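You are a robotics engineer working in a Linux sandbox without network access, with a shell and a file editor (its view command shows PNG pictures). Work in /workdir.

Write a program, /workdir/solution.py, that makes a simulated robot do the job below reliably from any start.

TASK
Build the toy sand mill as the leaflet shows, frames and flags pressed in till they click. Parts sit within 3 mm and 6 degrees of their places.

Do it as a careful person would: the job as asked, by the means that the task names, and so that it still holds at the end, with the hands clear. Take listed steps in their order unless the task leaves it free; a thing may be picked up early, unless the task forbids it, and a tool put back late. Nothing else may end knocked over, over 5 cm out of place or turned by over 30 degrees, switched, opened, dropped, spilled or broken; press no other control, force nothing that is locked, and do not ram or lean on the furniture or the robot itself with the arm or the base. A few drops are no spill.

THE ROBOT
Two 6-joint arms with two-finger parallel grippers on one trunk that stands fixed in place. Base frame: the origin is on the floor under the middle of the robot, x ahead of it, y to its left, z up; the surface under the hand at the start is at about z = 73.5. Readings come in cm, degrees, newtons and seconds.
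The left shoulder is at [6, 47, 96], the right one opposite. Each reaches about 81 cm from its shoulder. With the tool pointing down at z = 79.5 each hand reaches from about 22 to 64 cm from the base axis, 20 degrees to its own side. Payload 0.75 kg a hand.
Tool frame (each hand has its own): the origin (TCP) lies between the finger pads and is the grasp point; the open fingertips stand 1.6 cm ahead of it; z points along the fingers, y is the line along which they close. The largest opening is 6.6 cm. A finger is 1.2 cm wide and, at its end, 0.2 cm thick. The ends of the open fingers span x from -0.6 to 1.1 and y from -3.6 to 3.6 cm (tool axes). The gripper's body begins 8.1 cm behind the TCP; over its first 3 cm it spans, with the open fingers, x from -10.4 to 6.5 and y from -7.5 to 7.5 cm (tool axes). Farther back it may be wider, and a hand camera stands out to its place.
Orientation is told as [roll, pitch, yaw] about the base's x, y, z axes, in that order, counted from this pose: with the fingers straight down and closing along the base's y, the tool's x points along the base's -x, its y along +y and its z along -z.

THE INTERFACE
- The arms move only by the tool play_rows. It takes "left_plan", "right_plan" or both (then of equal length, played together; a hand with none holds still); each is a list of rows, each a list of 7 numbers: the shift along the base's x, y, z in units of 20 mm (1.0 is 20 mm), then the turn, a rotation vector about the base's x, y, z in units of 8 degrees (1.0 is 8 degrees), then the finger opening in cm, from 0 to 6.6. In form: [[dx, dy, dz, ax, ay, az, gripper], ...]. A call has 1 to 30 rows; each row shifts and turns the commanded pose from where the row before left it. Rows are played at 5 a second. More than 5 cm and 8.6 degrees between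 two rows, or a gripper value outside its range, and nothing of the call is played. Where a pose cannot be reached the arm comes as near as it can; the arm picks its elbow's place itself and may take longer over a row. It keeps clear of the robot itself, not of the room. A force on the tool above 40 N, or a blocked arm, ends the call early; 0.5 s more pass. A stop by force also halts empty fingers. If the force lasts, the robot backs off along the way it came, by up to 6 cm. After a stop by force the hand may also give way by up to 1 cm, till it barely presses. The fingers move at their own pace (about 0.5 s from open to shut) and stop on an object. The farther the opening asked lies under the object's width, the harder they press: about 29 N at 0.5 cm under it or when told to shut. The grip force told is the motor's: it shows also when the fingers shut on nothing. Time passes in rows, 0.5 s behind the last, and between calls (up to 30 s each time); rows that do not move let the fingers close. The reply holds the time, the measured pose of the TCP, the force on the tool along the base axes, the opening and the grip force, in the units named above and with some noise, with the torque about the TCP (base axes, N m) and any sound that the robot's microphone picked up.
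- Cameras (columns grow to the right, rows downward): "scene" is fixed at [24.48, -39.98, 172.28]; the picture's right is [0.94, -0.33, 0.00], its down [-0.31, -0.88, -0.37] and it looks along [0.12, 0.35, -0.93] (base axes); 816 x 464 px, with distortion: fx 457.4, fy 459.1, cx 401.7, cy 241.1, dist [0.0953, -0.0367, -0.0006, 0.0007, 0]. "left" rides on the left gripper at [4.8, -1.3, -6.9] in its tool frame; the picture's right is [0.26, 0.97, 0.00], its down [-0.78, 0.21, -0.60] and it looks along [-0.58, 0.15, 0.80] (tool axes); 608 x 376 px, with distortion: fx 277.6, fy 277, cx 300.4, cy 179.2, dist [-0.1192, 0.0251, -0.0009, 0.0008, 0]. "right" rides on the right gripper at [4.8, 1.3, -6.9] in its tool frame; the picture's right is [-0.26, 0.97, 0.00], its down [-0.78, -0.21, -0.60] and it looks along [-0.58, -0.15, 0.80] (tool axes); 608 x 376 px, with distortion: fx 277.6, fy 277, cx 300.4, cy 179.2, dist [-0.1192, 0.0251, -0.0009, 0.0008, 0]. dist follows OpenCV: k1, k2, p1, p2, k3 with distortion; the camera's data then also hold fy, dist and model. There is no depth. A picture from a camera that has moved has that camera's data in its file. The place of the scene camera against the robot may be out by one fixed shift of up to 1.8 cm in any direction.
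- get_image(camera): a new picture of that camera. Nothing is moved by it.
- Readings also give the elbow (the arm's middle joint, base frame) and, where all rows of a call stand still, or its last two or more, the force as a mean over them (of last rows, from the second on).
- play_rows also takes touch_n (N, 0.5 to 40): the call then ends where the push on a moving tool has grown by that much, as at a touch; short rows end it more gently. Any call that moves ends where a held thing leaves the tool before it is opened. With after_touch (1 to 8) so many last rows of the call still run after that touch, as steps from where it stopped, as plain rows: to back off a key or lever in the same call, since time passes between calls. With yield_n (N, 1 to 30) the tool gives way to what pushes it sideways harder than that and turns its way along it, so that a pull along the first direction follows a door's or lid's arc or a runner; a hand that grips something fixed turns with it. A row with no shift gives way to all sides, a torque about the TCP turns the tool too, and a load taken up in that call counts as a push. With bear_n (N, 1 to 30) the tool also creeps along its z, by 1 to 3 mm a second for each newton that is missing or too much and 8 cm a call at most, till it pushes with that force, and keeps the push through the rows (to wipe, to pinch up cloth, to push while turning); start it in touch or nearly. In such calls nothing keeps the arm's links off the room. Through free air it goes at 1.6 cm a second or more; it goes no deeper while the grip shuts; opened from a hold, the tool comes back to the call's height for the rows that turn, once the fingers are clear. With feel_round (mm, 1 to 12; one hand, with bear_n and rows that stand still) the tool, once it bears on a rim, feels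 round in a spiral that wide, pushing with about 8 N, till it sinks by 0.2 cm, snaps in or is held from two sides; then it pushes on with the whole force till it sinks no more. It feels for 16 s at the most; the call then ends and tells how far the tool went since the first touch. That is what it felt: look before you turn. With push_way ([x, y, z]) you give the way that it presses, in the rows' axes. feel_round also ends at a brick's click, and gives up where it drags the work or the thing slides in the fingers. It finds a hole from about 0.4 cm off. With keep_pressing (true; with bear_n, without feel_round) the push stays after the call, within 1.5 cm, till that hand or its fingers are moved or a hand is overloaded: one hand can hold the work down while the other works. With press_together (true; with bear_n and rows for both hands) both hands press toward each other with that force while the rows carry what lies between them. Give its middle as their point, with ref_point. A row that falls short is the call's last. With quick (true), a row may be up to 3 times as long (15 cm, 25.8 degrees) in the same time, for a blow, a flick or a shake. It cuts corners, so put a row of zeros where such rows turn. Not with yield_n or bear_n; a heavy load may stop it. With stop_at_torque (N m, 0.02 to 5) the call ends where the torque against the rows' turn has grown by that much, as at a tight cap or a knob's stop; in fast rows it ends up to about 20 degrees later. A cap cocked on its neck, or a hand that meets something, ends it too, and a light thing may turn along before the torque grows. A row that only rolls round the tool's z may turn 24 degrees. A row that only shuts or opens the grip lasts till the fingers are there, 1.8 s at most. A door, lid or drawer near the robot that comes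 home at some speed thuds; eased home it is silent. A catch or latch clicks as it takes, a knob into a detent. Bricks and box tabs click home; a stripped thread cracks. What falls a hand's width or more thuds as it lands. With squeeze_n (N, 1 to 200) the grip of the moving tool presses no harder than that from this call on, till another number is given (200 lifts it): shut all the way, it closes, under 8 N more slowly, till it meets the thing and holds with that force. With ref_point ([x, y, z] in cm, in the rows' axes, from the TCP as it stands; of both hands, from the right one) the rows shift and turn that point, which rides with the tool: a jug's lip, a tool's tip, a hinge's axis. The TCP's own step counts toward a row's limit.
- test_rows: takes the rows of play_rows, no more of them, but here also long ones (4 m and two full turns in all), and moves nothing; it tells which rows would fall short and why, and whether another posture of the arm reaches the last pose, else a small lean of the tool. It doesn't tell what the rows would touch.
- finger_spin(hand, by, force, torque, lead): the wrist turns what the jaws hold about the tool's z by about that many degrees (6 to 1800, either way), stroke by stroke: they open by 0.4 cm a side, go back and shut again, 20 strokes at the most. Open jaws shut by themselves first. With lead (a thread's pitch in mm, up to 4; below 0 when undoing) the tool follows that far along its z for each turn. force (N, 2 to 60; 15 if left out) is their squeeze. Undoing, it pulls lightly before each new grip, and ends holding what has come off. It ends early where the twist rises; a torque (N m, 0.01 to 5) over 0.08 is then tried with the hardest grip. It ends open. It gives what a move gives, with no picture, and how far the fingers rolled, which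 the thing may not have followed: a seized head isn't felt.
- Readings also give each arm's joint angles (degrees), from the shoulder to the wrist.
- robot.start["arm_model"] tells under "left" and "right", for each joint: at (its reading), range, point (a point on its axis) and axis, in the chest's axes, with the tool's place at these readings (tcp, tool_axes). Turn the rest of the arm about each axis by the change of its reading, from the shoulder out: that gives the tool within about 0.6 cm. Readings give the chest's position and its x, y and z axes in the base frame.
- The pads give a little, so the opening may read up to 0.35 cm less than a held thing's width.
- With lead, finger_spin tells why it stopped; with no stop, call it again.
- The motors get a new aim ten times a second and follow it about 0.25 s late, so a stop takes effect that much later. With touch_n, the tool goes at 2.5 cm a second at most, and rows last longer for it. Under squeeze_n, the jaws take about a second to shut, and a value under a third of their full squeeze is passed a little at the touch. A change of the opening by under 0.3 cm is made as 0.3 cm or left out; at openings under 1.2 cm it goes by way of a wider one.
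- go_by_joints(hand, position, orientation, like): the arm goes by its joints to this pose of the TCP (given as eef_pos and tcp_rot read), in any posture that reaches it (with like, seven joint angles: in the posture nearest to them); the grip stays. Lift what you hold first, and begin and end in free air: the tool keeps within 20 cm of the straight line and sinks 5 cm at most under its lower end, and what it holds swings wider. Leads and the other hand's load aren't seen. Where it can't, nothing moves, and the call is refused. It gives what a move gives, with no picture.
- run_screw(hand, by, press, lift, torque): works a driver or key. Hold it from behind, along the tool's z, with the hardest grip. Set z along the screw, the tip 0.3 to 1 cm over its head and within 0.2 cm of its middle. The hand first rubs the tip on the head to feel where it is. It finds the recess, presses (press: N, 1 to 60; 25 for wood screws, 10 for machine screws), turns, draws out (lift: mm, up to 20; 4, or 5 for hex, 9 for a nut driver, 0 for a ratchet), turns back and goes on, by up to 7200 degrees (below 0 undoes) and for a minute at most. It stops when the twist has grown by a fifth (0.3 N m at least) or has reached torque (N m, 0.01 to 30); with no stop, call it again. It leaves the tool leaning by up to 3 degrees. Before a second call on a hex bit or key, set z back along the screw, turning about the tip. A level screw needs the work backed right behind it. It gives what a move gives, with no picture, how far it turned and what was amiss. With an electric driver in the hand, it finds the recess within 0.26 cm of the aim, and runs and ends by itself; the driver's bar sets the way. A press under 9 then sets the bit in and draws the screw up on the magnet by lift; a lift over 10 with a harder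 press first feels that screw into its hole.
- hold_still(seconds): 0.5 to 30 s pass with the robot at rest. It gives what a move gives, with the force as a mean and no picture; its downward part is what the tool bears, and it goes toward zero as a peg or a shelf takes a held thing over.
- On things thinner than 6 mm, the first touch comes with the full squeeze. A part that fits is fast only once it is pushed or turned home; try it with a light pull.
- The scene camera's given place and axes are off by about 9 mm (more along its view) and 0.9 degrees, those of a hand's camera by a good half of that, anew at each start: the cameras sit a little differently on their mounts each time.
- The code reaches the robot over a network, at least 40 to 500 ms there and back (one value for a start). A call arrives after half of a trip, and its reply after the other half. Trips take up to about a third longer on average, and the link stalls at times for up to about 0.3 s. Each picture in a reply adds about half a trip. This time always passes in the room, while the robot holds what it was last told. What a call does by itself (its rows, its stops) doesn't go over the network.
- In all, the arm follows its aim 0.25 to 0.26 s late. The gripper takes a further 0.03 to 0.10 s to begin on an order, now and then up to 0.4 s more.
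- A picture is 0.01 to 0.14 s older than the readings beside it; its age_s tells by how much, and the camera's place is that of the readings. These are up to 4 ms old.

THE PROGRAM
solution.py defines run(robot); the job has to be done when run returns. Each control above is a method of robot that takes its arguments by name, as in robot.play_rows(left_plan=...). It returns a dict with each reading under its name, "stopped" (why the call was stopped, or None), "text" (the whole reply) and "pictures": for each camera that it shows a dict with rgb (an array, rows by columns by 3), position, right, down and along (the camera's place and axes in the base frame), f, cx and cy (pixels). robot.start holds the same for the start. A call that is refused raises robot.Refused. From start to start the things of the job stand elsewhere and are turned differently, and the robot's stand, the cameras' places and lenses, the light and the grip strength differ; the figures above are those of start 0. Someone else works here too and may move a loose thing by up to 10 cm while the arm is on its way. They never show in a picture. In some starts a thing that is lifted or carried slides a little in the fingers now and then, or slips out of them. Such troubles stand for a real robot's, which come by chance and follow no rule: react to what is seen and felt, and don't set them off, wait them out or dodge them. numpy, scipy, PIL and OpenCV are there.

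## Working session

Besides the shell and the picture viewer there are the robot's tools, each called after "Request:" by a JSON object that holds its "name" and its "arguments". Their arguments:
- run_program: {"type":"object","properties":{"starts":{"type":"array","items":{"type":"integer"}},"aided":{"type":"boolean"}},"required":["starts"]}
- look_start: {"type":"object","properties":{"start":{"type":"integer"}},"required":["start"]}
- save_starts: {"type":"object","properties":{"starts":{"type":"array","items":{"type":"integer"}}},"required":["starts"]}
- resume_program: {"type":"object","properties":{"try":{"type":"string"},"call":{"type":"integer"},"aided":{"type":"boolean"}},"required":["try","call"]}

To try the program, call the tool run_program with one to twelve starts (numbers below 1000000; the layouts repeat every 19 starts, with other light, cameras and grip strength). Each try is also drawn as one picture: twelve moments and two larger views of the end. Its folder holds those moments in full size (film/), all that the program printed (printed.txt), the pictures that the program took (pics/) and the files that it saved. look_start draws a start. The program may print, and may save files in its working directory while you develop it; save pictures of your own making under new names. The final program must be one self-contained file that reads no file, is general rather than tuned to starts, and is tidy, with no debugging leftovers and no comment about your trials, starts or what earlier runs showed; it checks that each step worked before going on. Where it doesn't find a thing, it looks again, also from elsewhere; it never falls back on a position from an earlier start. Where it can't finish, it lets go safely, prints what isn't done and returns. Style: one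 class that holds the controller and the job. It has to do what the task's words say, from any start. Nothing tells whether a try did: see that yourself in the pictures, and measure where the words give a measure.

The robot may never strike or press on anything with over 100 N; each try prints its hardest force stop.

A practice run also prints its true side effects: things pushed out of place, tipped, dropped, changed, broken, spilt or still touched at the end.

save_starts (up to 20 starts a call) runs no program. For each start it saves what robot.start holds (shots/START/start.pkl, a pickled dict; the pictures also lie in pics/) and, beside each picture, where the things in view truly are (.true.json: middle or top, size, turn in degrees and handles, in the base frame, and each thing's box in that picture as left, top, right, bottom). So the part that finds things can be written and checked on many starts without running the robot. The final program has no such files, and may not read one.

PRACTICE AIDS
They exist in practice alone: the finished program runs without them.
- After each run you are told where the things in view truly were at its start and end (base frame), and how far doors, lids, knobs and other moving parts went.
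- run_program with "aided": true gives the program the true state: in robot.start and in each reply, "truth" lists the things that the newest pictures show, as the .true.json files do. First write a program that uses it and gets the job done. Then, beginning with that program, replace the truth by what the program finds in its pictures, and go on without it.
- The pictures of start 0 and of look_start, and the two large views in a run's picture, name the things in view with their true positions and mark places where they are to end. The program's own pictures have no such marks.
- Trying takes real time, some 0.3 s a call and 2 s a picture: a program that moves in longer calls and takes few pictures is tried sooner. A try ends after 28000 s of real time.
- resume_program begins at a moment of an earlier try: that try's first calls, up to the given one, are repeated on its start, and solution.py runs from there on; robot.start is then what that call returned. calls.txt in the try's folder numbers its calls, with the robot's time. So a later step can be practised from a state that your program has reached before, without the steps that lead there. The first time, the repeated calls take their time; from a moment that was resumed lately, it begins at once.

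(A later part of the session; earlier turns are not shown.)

View /workdir/tmp/m.png

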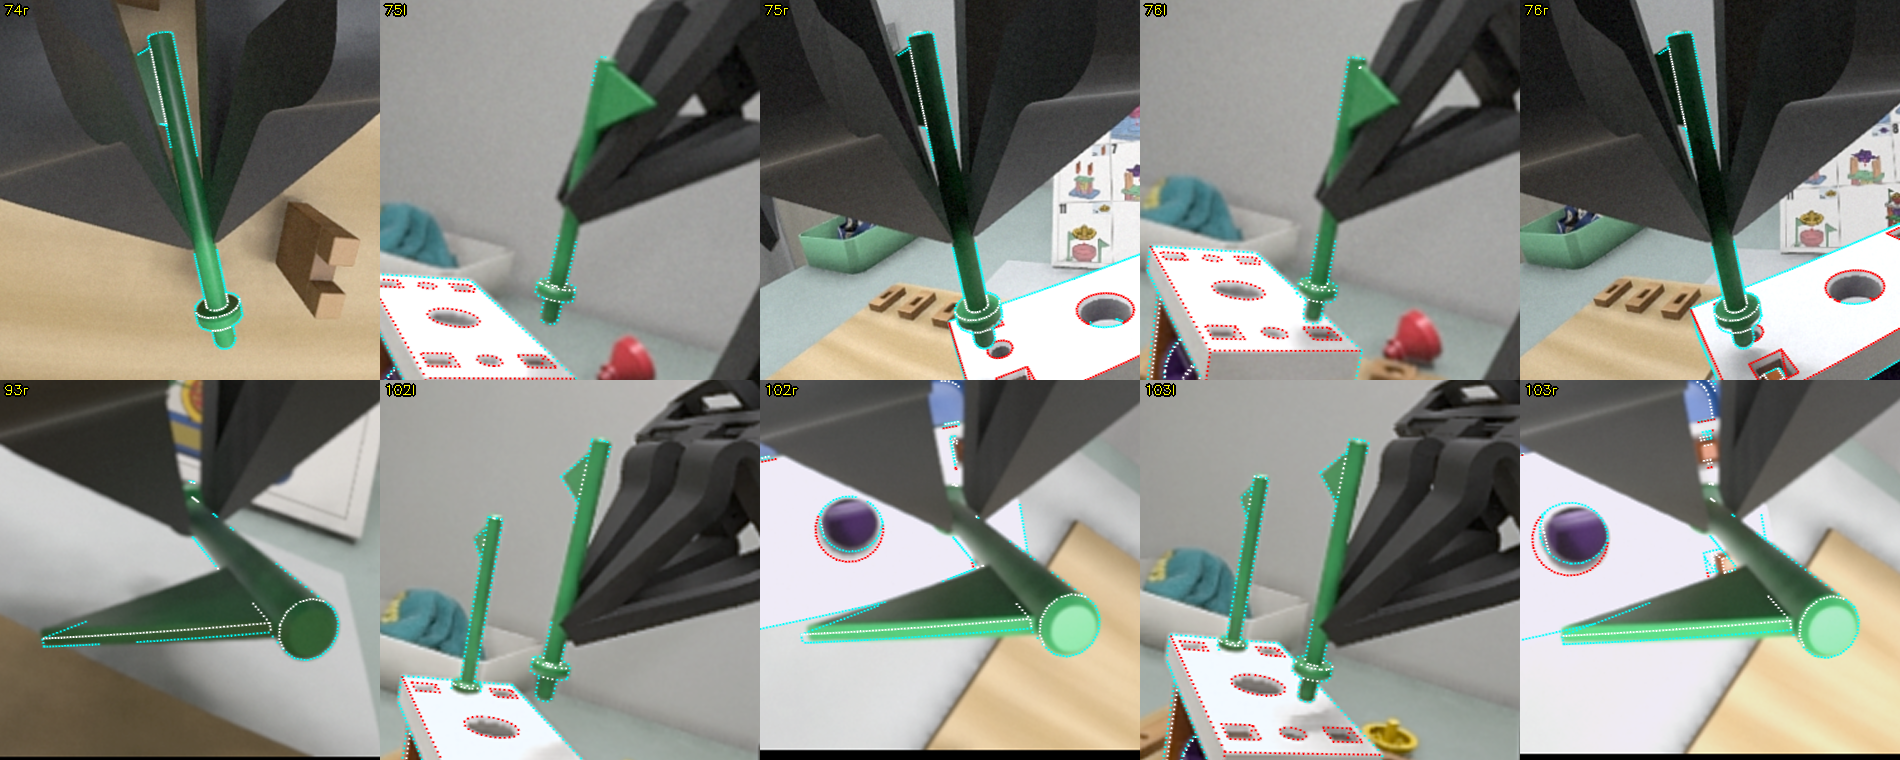

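```bash
cd /workdir && wc -l src/*.py && cat src/g_robot.py | sed -n 1,520p
```

```text
   80 src/a_geom.py
  102 src/b_kin.py
   92 src/c_mesh.py
   52 src/cc_hand.py
  235 src/d_parts.py
  305 src/e_vision.py
  210 src/f_search.py
  768 src/g_robot.py
 1844 total
# --------------------------------------------------------------------------------- controller

ROW = np.array([2.0, 2, 2, 8, 8, 8])                        # One unit of each number of a row.
SPRING = np.array([200.0, 246, 170, 90, 90, 60])            # Each joint's stiffness in N m per radian.
SIGHT = {hand: unit(np.array([-0.45, -0.12 * side, 0.885])) for hand, side in SIDE.items()}   # Between the fingers.

# Where the left hand looks to see its half of the table, and how it is turned: x, y, yaw, tilt.
SURVEY = (43, 22, 0, -5), (47, -2, -60, 8), (42, 20, -100, -5), (38, 38, -10, -10), (55, 27, 0, 0), (42, 30, 70, 0)
MIDDLE = -4.0       # The y of the line between the two halves.
SLACK, LEAST_SLACK = 1.2, 0.7       # How much wider than a part the fingers open.
HANDS_APART = 4.5   # The room that the two hands leave between them.
HOVER = 0.08        # How high over its seat a part is centred.
PLAY = 0.12         # How far a part can be shifted on what it sits on.
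TRIES = 9           # How often a part is taken up at most.


class MillBuilder:
    """Drives the two arms and builds the mill with them."""

    def __init__(self, robot):
        self.robot, self.mishaps = robot, (RuntimeError, robot.Refused)
        self.arms = {hand: self.new_arm(hand) for hand in SIDE}
        self.things, self.basin, self.boards = [], None, []
        self.clicks = 0         # Parts that were heard to snap in, less those that popped out.
        self.bad_poses = []     # Where the hands were when something went wrong with the part in work.
        self.take_in(robot.start)

    # ------------------------------------------------------------------------------ readings

    @staticmethod
    def told_tool(reply, hand):
        rotation = Rotation.from_euler("xyz", reply[hand + "_tcp_rot"], degrees=True).as_matrix()
        return pose(reply[hand + "_eef_pos"], rotation @ DOWN)

    @staticmethod
    def told_camera(picture):
        axes = np.array([picture["right"], picture["down"], picture["along"]]).T
        return pose(picture["position"], Rotation.from_matrix(axes).as_matrix())

    def new_arm(self, hand):
        """An arm's state.  `bias` is what its true joint angles have more than the readings."""
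        tool, picture = self.told_tool(self.robot.start, hand), self.robot.start["pictures"][hand]
        mount = inv(tool) @ self.told_camera(picture)
        return SimpleNamespace(
            hand=hand, command=tool, opening=WIDEST, bias=np.zeros(6),
            told_mount=mount, mount=mount, white=white_of(picture["rgb"]))

    def set_joints(self, arm, told):
        arm.q = inverse(arm.hand, told) + arm.bias
        arm.pose = forward(arm.hand, arm.q)

    def take_in(self, reply):
        self.reply = reply
        heard = " ".join(line for line in reply["text"].split("\n") if line.startswith("heard"))
        self.clicks += heard.count("snap") + heard.count("click") - heard.count("pop")
        for hand, arm in self.arms.items():
            self.set_joints(arm, self.told_tool(reply, hand))
            arm.width = reply[hand + "_width"]

    def look(self, arm, picture=None):
        """A view from this arm's camera."""
        picture = picture or self.robot.get_image(camera=arm.hand)["pictures"][arm.hand]
        self.set_joints(arm, self.told_camera(picture) @ inv(arm.told_mount))
        view = make_view(picture, arm.white, arm.pose @ arm.mount)
        view.arm, view.readings = arm, arm.q - arm.bias
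        add_hands(view, arm.hand, {hand: each.pose for hand, each in self.arms.items()},
                  {hand: each.width for hand, each in self.arms.items()})
        return view

    # -------------------------------------------------------------------------------- motion

    @staticmethod
    def command_for(arm, q, way=0.0):
        """The pose to ask for so that the joints, which move the given way, end at these angles."""
        return forward(arm.hand, np.clip(q - arm.bias - lag(q - arm.bias, way), *JOINT_RANGE))

    def play(self, arm, commands):
        """Plays a list of commanded poses, one a row."""
        rows = []
        for command in commands:
            step = offset(arm.command, command)
            count = int(max(norm(step[:3]) / 4.9, norm(step[3:]) / 8.5)) + 1
            rows += [[*(step / count / ROW).tolist(), float(arm.opening)]] * count
            arm.command = command
        for first in range(0, len(rows), 30):
            self.take_in(self.robot.play_rows(**{arm.hand + "_plan": rows[first:first + 30]}))
            why = self.reply["stopped"] or "out of reach" in self.reply["text"] and "out of reach"
            if why:
                self.reset_command(arm)
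                raise RuntimeError(f"the {arm.hand} arm stopped short: {why}")

    def reset_command(self, arm):
        """Commands an arm to stay where it is, so that its command is known again."""
        arm.command = self.command_for(arm, arm.q)
        angles = Rotation.from_matrix(arm.command[:3, :3] @ DOWN).as_euler("xyz", degrees=True)
        with suppress(self.robot.Refused):
            self.take_in(self.robot.go_by_joints(hand=arm.hand, position=arm.command[:3, 3].tolist(),
                                                 orientation=angles.tolist(), like=self.reply[arm.hand + "_joint angles"]))

    def glide(self, arm, stops, step, rest=0):
        """Moves the joints through these stops, `step` cm a row, and lets them rest for some rows."""
        path = joint_path(arm.hand, [arm.q, *stops], step)
        commands = [self.command_for(arm, b, b - a) for a, b in zip([arm.q] * 2 + path, path)]
        self.play(arm, commands + commands[-1:] * rest)

    def set_fingers(self, arm, opening):
        arm.opening = min(opening, WIDEST)
        self.play(arm, [arm.command] * 2)

    # ---------------------------------------------------------------------- finding things

    def fit_mount(self, arm, picture):
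        """Finds where the camera truly sits on the hand, from the outlines of the fingers."""
        view = self.look(arm, picture)
        view.pose, view.unsure, view.screens = arm.mount, 0 * view.unsure, []
        fingers = SimpleNamespace(mesh=finger_mesh(arm.width, (3.4, 0)), colour="black", core=None)
        loosen(view, 0.5, 0.4)
        fit([view], [thing(fingers, pose())], (30, 20, 12, 7, 5, 3, 2, 2))
        arm.mount = view.pose

    @staticmethod
    def aimed(arm, point, yaw, tilt, distance):
        """The tool pose from which the camera sees a point between the fingers."""
        return pose(point, attitude(yaw, tilt)) @ pose(-arm.mount[:3, 3] - distance * SIGHT[arm.hand])

    def survey_poses(self, arm):
        side = SIDE[arm.hand]
        return [self.aimed(arm, (x, MIDDLE - side * (y - MIDDLE), TABLE), -side * yaw, tilt, 39) for x, y, yaw, tilt in SURVEY]

    def calibrate(self, views):
        """Finds the errors of the joints' readings, from the boards and the basin, which lie still and level."""
        (near, right), (far, left) = TABLE_TOP
        regions = {"basin": TABLE_TOP, "frame board": ((near, MIDDLE), (far, left)), "wheel board": ((near, right), (far, MIDDLE))}
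        finds = [(view, search([view], KINDS[name], [], region)) for view in views for name, region in regions.items()]
        finds = [(view, find) for view, find in finds if find and find.merit > 0.3]
        if {find.kind.name for _, find in finds} != set(regions):
            raise RuntimeError("the basin and the two boards were not all found")
        sightings = [(view, list(regions).index(find.kind.name), inv(view.pose) @ find.pose,
                      np.linalg.cholesky(np.linalg.inv(4 * find.spread + np.diag([0.02] * 3 + [0.09] * 3))).T)
                     for view, find in finds]

        def unpack(numbers):
            return (dict(zip(SIDE, numbers[:12].reshape(2, 6))),
                    [pose((x, y, TABLE), turn(yaw * Z)) for x, y, yaw in numbers[12:].reshape(3, 3)])

        def errors(numbers):
            biases, places = unpack(numbers)
            result = [numbers[:12] / 2.5]
            for view, index, relative, weight in sightings:
                seen = forward(view.arm.hand, view.readings + biases[view.arm.hand]) @ view.arm.mount @ relative
                result.append(weight @ offset(nearest_twin(KINDS["basin"], seen, places[index]), places[index]))
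            return np.concatenate(result)

        best = [max((find for _, find in finds if find.kind.name == name), key=lambda find: find.merit) for name in regions]
        numbers = np.r_[np.zeros(12), np.ravel([(*find.pose[:2, 3], heading(find.pose[:, 0])) for find in best])]
        for loss in ("soft_l1", "cauchy"):
            numbers = least_squares(errors, numbers, loss=loss, f_scale=2.0, max_nfev=25).x
        biases, places = unpack(numbers)
        for hand, arm in self.arms.items():
            arm.bias = biases[hand]
        for view in views:
            view.pose = forward(view.arm.hand, view.readings + view.arm.bias) @ view.arm.mount
        self.things = [thing(KINDS[name], place) for name, place in zip(regions, places)]
        self.basin, *self.boards = self.things
        self.take_in(self.reply)

    def survey(self):
        """Looks the table over with both hands and finds every part."""
        views = []
        for hand, arm in self.arms.items():
            self.fit_mount(arm, self.robot.start["pictures"][hand])
            views.append(self.look(arm, self.robot.start["pictures"][hand]))
            self.reset_command(arm)
        for hand, arm in self.arms.items():
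            self.park(self.arms[OTHER[hand]])
            for tool in self.survey_poses(arm):
                self.travel(arm, tool)
                views.append(self.look(arm))
        self.calibrate(views)
        self.read_label(views)
        for name, _, _ in LEAFLET:
            for _ in range(1 + KINDS[name].clicks):
                part = search(views[2:], KINDS[name], self.things)
                if convincing(part):
                    self.things.append(part)

    def read_label(self, views):
        """Turns the basin's axes so that its label, which is not blue, is at -y."""
        strip = np.linspace((-2.5, -4.2, 0.4), (2.5, -4.2, 0.4), 12)
        yellow = np.zeros(2)
        for view in views:
            pixels = pixels_of(view, apply(self.basin.pose, [strip, strip * (1, -1, 1)]))
            colours = sample(view.image, pixels)
            yellow += (in_picture(view, pixels) & (colours[..., 0] - colours[..., 2] > 0.12)).sum(1)
        if yellow[1] > yellow[0]:
            self.basin.pose = self.basin.pose @ self.basin.kind.twins[1]

    def others(self, part):
        return [each for each in self.things if each is not part]

    def group(self, base):
        """A base and all that is set into it."""
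        return [each for each in self.things if base is each or base is each.base]

    def vantage(self, arm, point, yaw, distance):
        """A free pose from which the hand sees a point from above, turned about as asked, or None."""
        tree, options = self.obstacles(), []
        for more, tilt, farther in product(range(-180, 180, 15), (-10, 0, 12, 25), (0, 2, 4, 9, 15)):
            tool = self.aimed(arm, point, yaw + more, tilt, distance + farther)
            q = posture(arm.hand, tool)
            if q is not None and tool[2, 3] > TABLE + 12.5:
                options.append((strain(q) + abs(more) / 40 + abs(tilt) / 15 + farther / 4, q, tool))
        options.sort(key=lambda option: option[0])
        return next((tool for _, q, tool in options if self.room(arm_balls(arm.hand, q, WIDEST), tree) > 2), None)

    def find(self, its_kind, near=None, known=None):
        """Looks for a part that is none of the known things: around a point first, then all over the table."""
        arms = [arm for arm in self.arms.values() if not self.load_of(arm)]
        stops = [(arm, tool) for arm in arms for tool in self.survey_poses(arm)]
        if near is not None:
            arms.sort(key=lambda arm: norm(near - SHOULDER[arm.hand]))
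            point = np.r_[near[:2], TABLE + 1]
            stops[:0] = [(arm, self.vantage(arm, point, heading(point - SHOULDER[arm.hand]) + more, 34))
                         for arm in arms for more in (0, 70, -70)]
        views, tree = [], self.obstacles()
        for arm, tool in stops:
            if tool is None or self.room(arm_balls(arm.hand, inverse(arm.hand, tool), WIDEST), tree) < 1:
                continue
            arm.opening = WIDEST
            self.travel(arm, tool)
            views.append(self.look(arm))
            part = search(views[-3:], its_kind, known or self.things) if len(views) > 1 else None
            if convincing(part):
                return part
        raise RuntimeError(f"no {its_kind.name} was found")

    def find_again(self, part):
        """Looks for a part, or for the basin with all that is in it, that is not where it was."""
        known = [each for each in self.others(part) if each.base is not part]
        found = self.find(part.kind, middle_of(part), known)
        part.pose, part.base, part.lost = nearest_twin(part.kind, found.pose, place_of(part)), None, False

    @staticmethod
    def lose(part, why):
        attach(part, None)
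        part.lost = True
        raise RuntimeError(f"the {part.kind.name} {why}")

    # ------------------------------------------------------------------------ keeping clear

    def load_of(self, arm):
        return next((part for part in self.things if part.base is arm), None)

    def floor(self, points, inset=-0.15):
        """Height of the table or of a board under each point."""
        return TABLE + BOARD * np.any([off_board(board, points) < -inset for board in self.boards], 0)

    def near_edge(self):
        """The x from which on there is surely table under a part."""
        return np.mean([board.pose[0, 3] for board in self.boards]) - BOARD_HALF[0] + 1.5

    def obstacles(self, without=None, extra=()):
        """Points of all that stands on the table and on the boards, ready to be asked for the nearest."""
        standing = [each for each in self.others(without) if not (each.base and each.base.hand)]
        points = np.vstack([0 * Z] + [apply(place_of(each), each.kind.cloud) for each in (*standing, *extra)])
        return cKDTree(points[np.abs(points[:, 2] - self.floor(points) + 0.4) > 0.65], balanced_tree=False)

    def room(self, balls, tree):
        """The room that a hand has beyond what it needs.  The fingertips may touch the floor."""
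        centres, radius, need = balls[:, :3], balls[:, 3], balls[:, 4]
        beside = tree.query(centres, eps=0.1, distance_upper_bound=7.5)[0]
        return (np.minimum(beside, centres[:, 2] - self.floor(centres) + 0.6) - radius - need).min()

    def route(self, arm, tool):
        """The lowest way to a pose over all that stands between: joint stops, and whether it is clear."""
        hand, tree, load = arm.hand, self.obstacles(), self.load_of(arm)
        other, width = self.arms[OTHER[hand]], max(arm.width, arm.opening)
        its_balls = arm_balls(other.hand, other.q, other.width)
        points = load and apply(load.pose, thinned(load.kind.cloud, 1.2))
        end, best = inverse(hand, tool), None
        if end is None:
            raise RuntimeError(f"the {hand} arm does not reach that far")
        for more in (None, 0, 3, 6, 10, 14, 19, 25):
            top = max(arm.pose[2, 3], tool[2, 3]) + (more or 0)
            stops = [inverse(hand, raised(hand, p, top - p[2, 3])) for p in (arm.pose, tool) if top > p[2, 3] + 0.5]
            stops = [np.clip(q, JOINT_LOW, JOINT_HIGH) for q in stops if more is not None] + [end]
            balls = [arm_balls(hand, q, width, points) for q in [arm.q] + joint_path(hand, [arm.q] + stops, 2.5)]
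            gaps = np.array([gap_between(each, its_balls) for each in balls])
            spare = np.array([(self.room(each, tree), 2 - clutter(each) / 2) for each in balls])
            gone = np.cumsum([0] + [norm(b - a, axis=1).mean() for a, b in zip(balls, balls[1:])])[:, None]
            need = np.minimum(np.minimum(spare[0] + 0.25 * gone, spare[-1] + 0.25 * (gone[-1] - gone)) - 0.5, 2.0)
            margin = min((spare - need).min(), (gaps.min() + 1 - min(HANDS_APART, gaps[0])) / 2)
            if margin > -0.1:
                return stops, True
            if not best or margin > best[0] + 0.1:
                best = margin, stops
        return best[1], False

    def travel(self, arm, tool):
        """Takes a hand to a pose in free air.  The other one makes way if it has to."""
        stops, clear = self.route(arm, tool)
        other = self.arms[OTHER[arm.hand]]
        if not clear and norm(offset(other.pose, self.parked(other))[:3]) > 3:
            self.glide(other, self.route(other, self.parked(other))[0], 3.0)
            stops, _ = self.route(arm, tool)
        self.glide(arm, stops, 2.2 if self.load_of(arm) else 3.5)
        if norm(offset(arm.pose, tool)[:3]) > 0.35:
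            self.reset_command(arm)

    @staticmethod
    def parked(arm):
        return pose((32, -38 * SIDE[arm.hand], 103), attitude(18 * SIDE[arm.hand]))

    def park(self, arm):
        self.travel(arm, self.parked(arm))

    # ---------------------------------------------------------------------------- fine moves

    def nudge(self, arm, tool, point):
        """One short step toward a pose.  What counts most is a point given in the tool's axes.  Returns what is left."""
        here, there = arm.pose @ pose(point), tool @ pose(point)
        weight = np.array([50, 50, 30, 3, 3, 4])
        slope = weight[:, None] * jacobian(arm.hand, arm.q, here[:3, 3])
        way = np.linalg.solve(slope.T @ slope + 2 * np.eye(6), slope.T @ (weight * offset(here, there)))
        self.glide(arm, [arm.q + way], 0.7, 1)
        return offset(arm.pose @ pose(point), there)

    def settle(self, arm, tool, point, tolerance, tries=4):
        """Steps till the point is within the tolerance and the hand is straight."""
        for _ in range(tries):
            error = self.nudge(arm, tool, point)
            if norm(error[:2]) < tolerance and abs(error[2]) < 0.25 and norm(error[3:]) < 1:
                break

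    def lift(self, arm, by, step=0.5):
        """Moves the hand straight from where it is."""
        count = int(norm(by) / 1.5) + 1
        stops = [inverse(arm.hand, moved(arm.pose, by * (k + 1) / count)) for k in range(count)]
        if any(q is None or q[2] < JOINT_LOW[2] - 6 for q in stops):
            stops = [inverse(arm.hand, raised(arm.hand, arm.pose, by[2]))]
        self.glide(arm, stops, step)

    def push(self, arm, q, point, force, rows=3):
        """Winds up the soft joints so that, at these angles, a point presses with this force and no other."""
        slope = jacobian(arm.hand, q, point)[:3]
        wind = np.degrees(np.degrees(slope.T @ force) / 100 / SPRING)
        start, end = inverse(arm.hand, arm.command), inverse(arm.hand, self.command_for(arm, q + wind, wind))
        self.play(arm, [forward(arm.hand, each) for each in np.linspace(start, end, rows + 1)[1:]])

    # ------------------------------------------------------------------------------ planning

    @staticmethod
    def site(its_pose, base=None, supports=()):
        """A place for a part, in the axes of its base."""
        return SimpleNamespace(pose=its_pose, base=base, supports=supports)

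    @staticmethod
    def site_pose(site):
        """Where a site is now, following the parts on which it lies."""
        shifts = [offset(site.pose, each.pose @ inv(each.seat) @ site.pose) for each in site.supports if each.kind.axis is None]
        shifts += [np.r_[apply(each.pose, apply(inv(each.seat), site.pose[:3, 3])) - site.pose[:3, 3], 0 * Z]
                   for each in site.supports if each.kind.axis is Z]
        return carrier_of(site) @ moved(site.pose, *np.mean(shifts or [np.zeros(6)], 0).reshape(2, 3))

    def way_in(self, part, site, hand):
        """The shifts from a site through which a hand brings a part: from above and from its own side.

        The funnel and the sieve come down beside the mill and go in level, under a pennant.
        """
        along, across = carrier_of(site)[:3, :2].T
        inward = unit((SHOULDER[hand] - self.site_pose(site)[:3, 3]) * (1, 1, 0))
        sideways = np.cross(Z, inward)
        lead = 0.8 * inward + np.copysign(0.65, sideways @ along) * sideways
        way = [1.6 * lead + 2.2 * Z, 1.1 * lead + 0.9 * Z]
        if site.base is self.basin and part.kind.name in ("funnel", "sieve"):
            beside = along + np.copysign(3.2, across @ inward) * across
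            way = [beside + 4.5 * Z, beside + 0.55 * Z, 0.55 * beside + 0.4 * Z]
        return np.array(way + [0.55 * lead + 0.38 * Z]) + part.kind.entry * Z

    def sunk(self, points, inset=-0.15):
        """How far the lowest of these points is under the floor."""
        return (self.floor(points, inset) - points[:, 2]).max()

    def grounded(self, part):
        """The place of a loose part.  If it lies on its side, a small error of its height is taken out."""
        depth = self.sunk(apply(part.pose, part.kind.cloud), 0.5)
        return moved(part.pose, depth * Z) if abs(depth) < 0.7 and part.pose[2, 2] < 0.9 else part.pose

    def hold_option(self, hand, tool, width, way):
        """What a tool pose and its way cost the arm, with the joint angles along it."""
        if tool[2, 2] > -0.42 or abs(tool[2, 1]) > 0.65 or posture(hand, tool) is None:
            return np.inf, tool, ()
        rise = max(self.sunk(apply(tool, fingertips(width))), 0)
        joints = [posture(hand, moved(tool, shift)) for shift in (rise * Z, *way)]
        cost = max(map(strain, joints)) + 2 * (1 + tool[2, 2]) + 12 * tool[2, 1] ** 2 + (6 * rise if rise < 0.4 else np.inf)
        cost += 20 * max(tool[2, 2] + 0.58, 0) + 1.5 * max(2.5 - off_the_body(moved(tool, way[0])), 0)
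        cost += sum(4 * (norm(offset(tool, bad).reshape(2, 3), axis=1) < (8, 20)).all() for bad in self.bad_poses)
        return cost, tool, joints

    def holds(self, part, place, ways, slack, grips=None, least=-0.2):
        """The hands and grips that can hold a part in this place and along each hand's way, with cost and tool pose."""
        place = levelled(part.kind, place)
        tree, around, found = self.obstacles(part, [thing(part.kind, place)]), self.obstacles(part), {}
        hands = [hand for hand in ways if norm(place[:3, 3] - SHOULDER[hand]) < 82]
        for hand, (number, each) in product(hands, enumerate(grips or part.kind.grips)):
            width, best = min(each.width + slack, WIDEST), np.inf
            options = [self.hold_option(hand, place @ twin @ each.tool, width, ways[hand]) for twin in part.kind.twins]
            for cost, tool, joints in sorted(options, key=lambda option: option[0]):
                if cost >= best:
                    break
                balls = arm_balls(hand, joints[0], width)
                spare = self.room(balls, tree)
                for q in joints[1:] if spare > least else ():
                    spare = min(spare, self.room(arm_balls(hand, q, each.width), around))
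                cost += 14 * max(0.4 - spare, 0) ** 2 + 2 * max(clutter(balls), 0)
                if spare > least and cost < best:
                    best, found[hand, number] = cost, SimpleNamespace(cost=cost + each.cost / 2, tool=tool)
        return found

    def site_holds(self, part, site):
        ways = {hand: self.way_in(part, site, hand)[:-1] for hand in SIDE}
        return self.holds(part, self.site_pose(site), ways, LEAST_SLACK if site.base is self.basin else SLACK)

    @staticmethod
    def link(here, there):
        """The cheapest hold that two places have in common, and its cost."""
        return min(((here[key].cost + there[key].cost, key) for key in here if key in there), default=(np.inf, None))

    def free_spots(self, part):
        """Level spots with room around them, the best first, each with the height of its floor."""
        spots = np.array([(x, y, TABLE + 2) for x in np.arange(max(self.near_edge(), 27), 51) for y in range(-56, 48)])
        room = np.minimum(self.obstacles(part).query(spots)[0], 10)
        for board in self.boards:
            room[np.abs(off_board(board, spots)) < 0.5 * (part.kind.mesh.high - part.kind.mesh.low).max()] = 0
        shoulder = min(SHOULDER.values(), key=lambda each: norm(each - middle_of(part)))
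        merit = room - 0.4 * np.maximum(np.abs(norm((spots - shoulder)[:, :2], axis=1) - 40) - 6, 0)
        merit -= 0.04 * norm(spots - middle_of(part), axis=1)
        for _ in range(2):
            spot = spots[merit.argmax()]
            merit[norm(spots - spot, axis=1) < 8] = -np.inf
            yield np.r_[spot[:2], self.floor(spot[None])]

    def stopovers(self, part):
        """Batches of places where a part can be put down to be taken anew: in its stands, then on free spots."""
        its_kind, tree = part.kind, self.obstacles(part)
        board, stands, yaws = {"flag": (1, FLAG_STANDS, range(0, 360, 45)), "funnel": (1, [FUNNEL_STAND], [0]),
                               "frame": (0, FRAME_STANDS, [90])}.get(its_kind.name.split()[-1], (0, (), ()))
        board = self.boards[board]
        yield [self.site(pose(stand, turn(yaw * Z)), board) for stand in stands for yaw in yaws
               if tree.query(apply(board.pose, stand + 1.5 * Z))[0] > 1.3]
        places = [place for rest, place in resting_poses(its_kind, 45) if rest or not stands]
        for spot in self.free_spots(part):
            yield [self.site(moved(place, spot - np.r_[apply(place, its_kind.mesh.middle)[:2], TABLE]))
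                   for place in places]

    def plan(self, part, goal):
        """The next move of a part toward a site: the arm, the grip, the tool pose and where it goes first."""
        here = self.holds(part, self.grounded(part), dict.fromkeys(SIDE, [2.5 * Z]), SLACK)
        here = here or self.holds(part, self.grounded(part), dict.fromkeys(SIDE, [2.5 * Z]), LEAST_SLACK, least=-0.4)
        ends = [SimpleNamespace(site=goal, holds=self.site_holds(part, goal), cost=0.0)]

        def cheapest(start):
            return min(((self.link(start, end.holds)[0] + end.cost, k) for k, end in enumerate(ends)))

        for batch in self.stopovers(part) if here and part is not self.basin else ():
            if cheapest(here)[0] < 14 + 10 * (len(ends) > 1):
                break
            stops = [SimpleNamespace(site=site, holds=self.site_holds(part, site), cost=np.inf) for site in batch]
            ends += stops
            for stop in ends[1:] * 2:
                stop.cost = min(stop.cost, cheapest(stop.holds)[0] + 4)
        cost, best = cheapest(here)
        if cost == np.inf:
            self.lose(part, "cannot be taken to its place from where it seems to lie")
        hand, number = key = self.link(here, ends[best].holds)[1]
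        return self.arms[hand], part.kind.grips[number], here[key].tool, ends[best].site

    # ------------------------------------------------------------------------------- picking

    def spot(self, part, view):
        """Finds a loose part in a close view, where it was or nearby."""
        others, middle = self.others(part), middle_of(part)
        shift = shift_to_fit(view, [part], middle, 1.2)
        finds = [thing(part.kind, moved(part.pose, shift)) for _ in range(2)]
        for find, reaches in zip(finds, ((10, 6, 4, 3, 2), (4, 4, 3, 2))):
            refine(find, [view], others, reaches)
        best = max(finds, key=likelihood)
        rival = search([view], part.kind, others, middle[:2] + [[-12], [12]])
        if rival and likelihood(rival) > 1.25 * likelihood(best):
            best = rival
        if best.merit < 0.28:
            self.lose(part, "is not where it was")
        part.pose = nearest_twin(part.kind, best.pose, part.pose)

    def come_near(self, part, goal):
        """Plans a move and looks at the part from close by, anew if that shows it elsewhere."""
        for _ in range(3):
            arm, hold, tool, site = self.plan(part, goal)
            planned, middle, yaw = part.pose, middle_of(part), heading(tool[:, 1]) - 90
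            yaw += np.copysign(30, wrap(heading(middle - SHOULDER[arm.hand]) - yaw))
            vantage, arm.opening = self.vantage(arm, middle, yaw, 19), WIDEST
            self.travel(arm, raised(arm.hand, tool, 10) if vantage is None else vantage)
            view = self.look(arm)
            self.spot(part, view)
            in_reach = posture(arm.hand, self.grasp(part, hold, tool)) is not None
            if in_reach and (misfit(part.kind, part.pose, planned) < (2, 20)).all():
                arm.hold = hold
                return arm, tool, site, view
        return self.lose(part, "looks different each time")

    @staticmethod
    def grasp(part, hold, planned):
        """The tool pose for a grip that is most like the planned one.

        The fingers are set side by side if they nearly are, but on a thin pole they stay as planned.
        """
        tool = nearest_twin(part.kind, part.pose, planned @ inv(hold.tool)) @ hold.tool
        tips, closing, slope = tool @ pose(FINGERTIP * Z), tool[:3, 1], planned[2, 1] * (hold.width < 1)
        if abs(closing[2] - slope) < 0.35:
            tips = moved(tips, vector=swing(closing, unit(closing * (1, 1, 0)) * np.sqrt(1 - slope ** 2) + slope * Z))
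```

```bash
cd /workdir && sed -n 520,770p src/g_robot.py
```

```text
            tips = moved(tips, vector=swing(closing, unit(closing * (1, 1, 0)) * np.sqrt(1 - slope ** 2) + slope * Z))
        return tips @ pose(-FINGERTIP * Z)

    def opening_for(self, arm, q, part):
        """How far the fingers open around a part at these joint angles: less where there is little room."""
        wide, narrow = (min(arm.hold.width + slack, WIDEST) for slack in (SLACK, LEAST_SLACK))
        rooms = [self.room(arm_balls(arm.hand, q, width), self.obstacles(part)) for width in (wide, narrow)]
        return wide if rooms[0] > min(0.1, rooms[1] - 0.1) else narrow

    def pick(self, part, goal):
        """Takes a part up.  Returns the arm and the site that the grip was chosen for."""
        in_mill = part.base is self.basin
        attach(part, None)
        arm, tool, site, view = self.come_near(part, goal)
        hold, tip = arm.hold, FINGERTIP * Z
        arm.opening = min(hold.width + 3, WIDEST)
        self.travel(arm, raised(arm.hand, self.grasp(part, hold, tool) @ pose(-2.2 * Z), 2.6))
        refine(part, [view, self.look(arm)], self.others(part))
        if part.last_score < 0.28:
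            self.lose(part, "is no longer where it was")
        tool = self.grasp(part, hold, tool)
        if inverse(arm.hand, tool) is None:
            raise RuntimeError(f"the {part.kind.name} is too far off for this grip")
        arm.opening = self.opening_for(arm, inverse(arm.hand, tool), part)
        self.settle(arm, raised(arm.hand, tool, 3.4 if part.kind.name.endswith("frame") else 2.2), tip, 0.25)
        for height in (1.3, 0.6, 0, 0):
            error = self.nudge(arm, moved(tool, height * Z), tip)
            if error[2] < -0.7:
                self.lift(arm, 2.5 * Z)
                self.lose(part, "is in the way of the fingers")
            if not height and norm(error[:3]) < 0.13:
                break
        self.set_fingers(arm, arm.hold.width + 0.3)
        arm.opening = 0.0
        self.play(arm, [self.command_for(arm, arm.q)] * 3)
        if not self.holding(arm):
            self.lose(part, "was not caught by the fingers")
        attach(part, arm)
        if not in_mill:
            part.origin = place_of(part)
        axis = place_of(part)[:3, 2]
        up = axis if axis[2] > 0.98 and part.kind.axis is not X else Z
        self.lift(arm, (part.kind.entry + (0.3 if in_mill else 1.5)) * up)
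        if not self.holding(arm):
            self.lose(part, "slipped out of the fingers")
        fit_held(part, self.look(arm))
        return arm, site

    @staticmethod
    def holding(arm):
        return arm.opening == 0 and abs(arm.width - arm.hold.width) < 0.42

    # ------------------------------------------------------------------------------- placing

    def post_helper(self, worker, point, tools):
        """Takes the other hand to where it sees the work from the side.  Returns it, or None if there is no such pose."""
        helper, tree, options = self.arms[OTHER[worker.hand]], self.obstacles(), []
        joints = [worker.q] + [inverse(worker.hand, tool) for tool in tools]
        busy = np.vstack([arm_balls(worker.hand, q, worker.width) for q in joints if q is not None])
        own = heading(point - (tools[0] @ worker.mount)[:3, 3])
        for yaw, tilt, distance in product(range(0, 360, 15), (20, 30, 40), (21, 25, 29, 34)):
            tool = self.aimed(helper, point, yaw, tilt, distance)
            q = posture(helper.hand, tool)
            if q is not None:
                cost = strain(q) + 2 * np.cos(np.radians(yaw - own)) ** 2 + distance / 5 - tilt / 20
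                options.append((cost + norm(q - helper.q) / 150, q, tool))
        helper.opening = WIDEST
        for _, q, tool in sorted(options, key=lambda option: option[0]):
            balls = arm_balls(helper.hand, q, WIDEST)
            if gap_between(balls, busy) > HANDS_APART and self.room(balls, tree) > 2 and self.route(helper, tool)[1]:
                with suppress(RuntimeError):
                    self.travel(helper, tool)
                return helper
        return None

    def sight(self, arm, helper, part, base):
        """Fits a part, and the base with all that is in it, to a view from each hand."""
        views = [self.look(each) for each in (helper, arm) if each]
        fit_site(views, base, [each for each in self.group(base) if each is not part], part)
        if part.base is arm and part.score < 0.45:
            fit_held(part, views[-1])
        if base is self.basin and max(base.score, views[-1].score) < 0.3:
            self.lose(base, "is not where it was")

    def place(self, arm, part, site):
        """Sets the held part into a site, presses it home, lets go and looks whether it sits."""
        its_kind, base, way = part.kind, site.base, self.way_in(part, site, arm.hand)
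        grip_now = SimpleNamespace(tool=inv(part.pose), width=arm.hold.width, cost=0.0)
        found = self.holds(part, self.site_pose(site), {arm.hand: way[:-1]}, LEAST_SLACK, [grip_now], -0.7)
        if not found:
            raise RuntimeError(f"the {its_kind.name} sits in the fingers so that it cannot be put in")
        wanted = found[arm.hand, 0].tool @ part.pose

        def tool_at(shift):
            return moved(nearest_twin(its_kind, self.site_pose(site), wanted), shift) @ inv(part.pose)

        click = its_kind.clicks and base is self.basin
        if norm(offset(place_of(part), wanted)[:2]) < 1.2:
            way = way[[-1, -1]]
        self.travel(arm, tool_at(way[0]))
        helper = base and self.post_helper(arm, self.site_pose(site)[:3, 3], [tool_at(0 * Z), tool_at(way[1])])
        for aside in 0.18 * np.array([0 * Z, 0 * Z, X, -X, Y, -Y]):
            for shift in way[1:]:
                if base:
                    self.sight(arm, helper, part, base)
                self.settle(arm, tool_at(shift + aside), foot_of(part), 0.3, 3 if norm(shift[:2]) > 1 else 1)
            if self.lower(arm, part, tool_at(aside)) and (not click or self.press(arm, part, tool_at(aside))) or not base:
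                break
            self.lift(arm, (tool_at(way[-1])[2, 3] - arm.pose[2, 3]) * Z)
            self.nudge(arm, tool_at(way[1]), 0 * Z)
        else:
            raise RuntimeError(f"the {its_kind.name} does not go in")
        if base is self.basin and not click:
            inward = ((base.pose @ site.pose)[:3, 3] - self.site_pose(site)[:3, 3]) * (1, 1, 0)
            self.settle(arm, tool_at(min(norm(inward), PLAY) * unit(inward) + HOVER * Z), foot_of(part), 0.06, 5)
        attach(part, base)
        self.set_fingers(arm, self.opening_for(arm, arm.q, part))
        self.draw_back(arm)
        if click:
            part.pose = nearest_twin(its_kind, site.pose, part.pose)
        if base:
            self.sight(arm, helper, part, base)

    def lower(self, arm, part, home):
        """Lowers the held part till the tool is all but home.  Says whether nothing was in the way."""
        top = part.kind.entry + 0.3
        self.settle(arm, moved(home, top * Z), foot_of(part), 0.09)
        return all(self.nudge(arm, moved(home, level * Z), foot_of(part))[2] > -0.38
                   for level in np.linspace(top, HOVER, int(top / 0.5) + 2)[1:])

    def press(self, arm, part, home):
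        """Presses the held part down, harder and harder, till it clicks.  Says whether it did."""
        clicks, point = self.clicks, apply(arm.pose, foot_of(part))
        q = inverse(arm.hand, moved(arm.pose, min(apply(home, foot_of(part))[2] - point[2], 0) * Z))
        for force in (4, 8, 12, 16):
            if self.clicks <= clicks:
                self.push(arm, q, point, -force * Z)
        self.push(arm, arm.q, point, 0 * Z)
        return self.clicks > clicks

    def draw_back(self, arm):
        """Takes the open fingers off the work, the way that has the most room."""
        tree = self.obstacles()

        def room_along(way):
            joints = [inverse(arm.hand, moved(arm.pose, way * distance)) for distance in (1, 2, 3, 4.5)]
            return sum(-9 if q is None else min(self.room(arm_balls(arm.hand, q, arm.width), tree), 0.5) for q in joints)

        self.lift(arm, 4.5 * max((-arm.pose[:3, 2], Z, unit(Z - arm.pose[:3, 2])), key=room_along))

    # ------------------------------------------------------------------------------- the job

    def free_hands(self):
        """After a mishap: a part that is still held goes back where it came from, and shut fingers open."""
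        for arm in self.arms.values():
            part = self.load_of(arm)
            if part and self.holding(arm):
                with suppress(RuntimeError):
                    self.place(arm, part, self.site(part.origin))
            if part and self.holding(arm):
                tool = part.origin @ inv(part.pose)
                self.travel(arm, raised(arm.hand, tool, part.kind.entry + 1.5))
                self.lift(arm, offset(arm.pose, tool)[:3] + 0.4 * Z)
            if arm.opening == 0:
                if part:
                    attach(part, None)
                    part.lost = True
                self.set_fingers(arm, max(arm.width, arm.hold.width) + SLACK)
                self.draw_back(arm)

    def bring(self, part, goal):
        """Gets a part into a site, by way of stopovers if it has to, and anew after a mishap."""
        self.bad_poses = []
        for count in range(TRIES):
            try:
                self.free_hands()
                for each in (self.basin, part):
                    if each.lost:
                        self.find_again(each)
                arm, site = self.pick(part, goal)
                self.place(arm, part, site)
                if site is goal and self.sits(part, goal, 0.24 + 0.04 * count):
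                    return
            except self.mishaps as mishap:
                self.bad_poses += [arm.pose for arm in self.arms.values()]
                self.report(mishap)
        raise RuntimeError(f"the {part.kind.name} did not get to its place")

    def sits(self, part, site, limit):
        """Whether a part that was let go in the mill is seen in its place.  A wheel has more play, along its axle."""
        if site.base is not self.basin or part.kind.clicks:
            return True
        shift, rotation = misfit(part.kind, part.pose, site.pose)
        return shift < limit + 0.1 * (part.kind.axis is X) and rotation < 5

    @staticmethod
    def report(text):
        print(text)

    def set_basin(self):
        """Step 1: stands the basin on a free spot between the boards, where both hands reach it."""
        tree, rim = self.obstacles(self.basin), thinned(self.basin.kind.cloud, 1.0)
        nearest = max(35, self.near_edge())

        def merit(place):
            points, (x, y) = apply(place, rim), place[:2, 3]
            room = min(tree.query(points)[0].min(), *(off_board(board, points).min() for board in self.boards))
            return 3 * min(room, 1.3) + min(room, 2.5) - 0.2 * abs(y - MIDDLE) - 0.3 * x

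        places = [pose((nearest + x, MIDDLE + y, TABLE), turn(-45 * Z)) for x in range(8) for y in np.arange(-12, 12, 0.5)]
        self.bring(self.basin, self.site(max(places, key=merit)))

    def steps(self):
        """The leaflet's further steps, as a kind, a place in the basin and what it sits on."""
        away = np.sign(self.basin.pose[:3, 0] @ (self.basin.pose[:3, 3] - SHOULDER["left"]))
        for name, height, support in LEAFLET:
            first = SPAN * (1 if name == "flag" else away)
            for x in (first, -first) if KINDS[name].clicks else (0,):
                yield KINDS[name], pose((x, 0, height)), support

    def do_step(self, its_kind, seat, support):
        if not any(each.kind is its_kind and each.seat is None for each in self.things):
            self.things.append(self.find(its_kind))
        part = next(each for each in self.things if each.kind is its_kind and each.seat is None)
        supports = [each for each in self.things if each.kind.name == support and each.seat is not None]
        self.bring(part, self.site(seat, self.basin, supports))
        part.seat, part.pose = seat, nearest_twin(its_kind, part.pose, seat)

    def build(self):
        """Does the job and ends with the hands clear.  If a step fails for good, it says what is left."""
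        left = ["basin"] + [name for name, _, _ in LEAFLET for _ in range(1 + KINDS[name].clicks)]
        try:
            self.survey()
            self.set_basin()
            left.pop(0)
            for step in self.steps():
                self.do_step(*step)
                left.pop(0)
        except self.mishaps as why:
            print(f"Stopped: {why}.  Not in place: {', '.join(left)}.")
        with suppress(*self.mishaps):
            self.free_hands()
        for arm in self.arms.values():
            with suppress(*self.mishaps):
                self.park(arm)


def run(robot):
    MillBuilder(robot).build()
```

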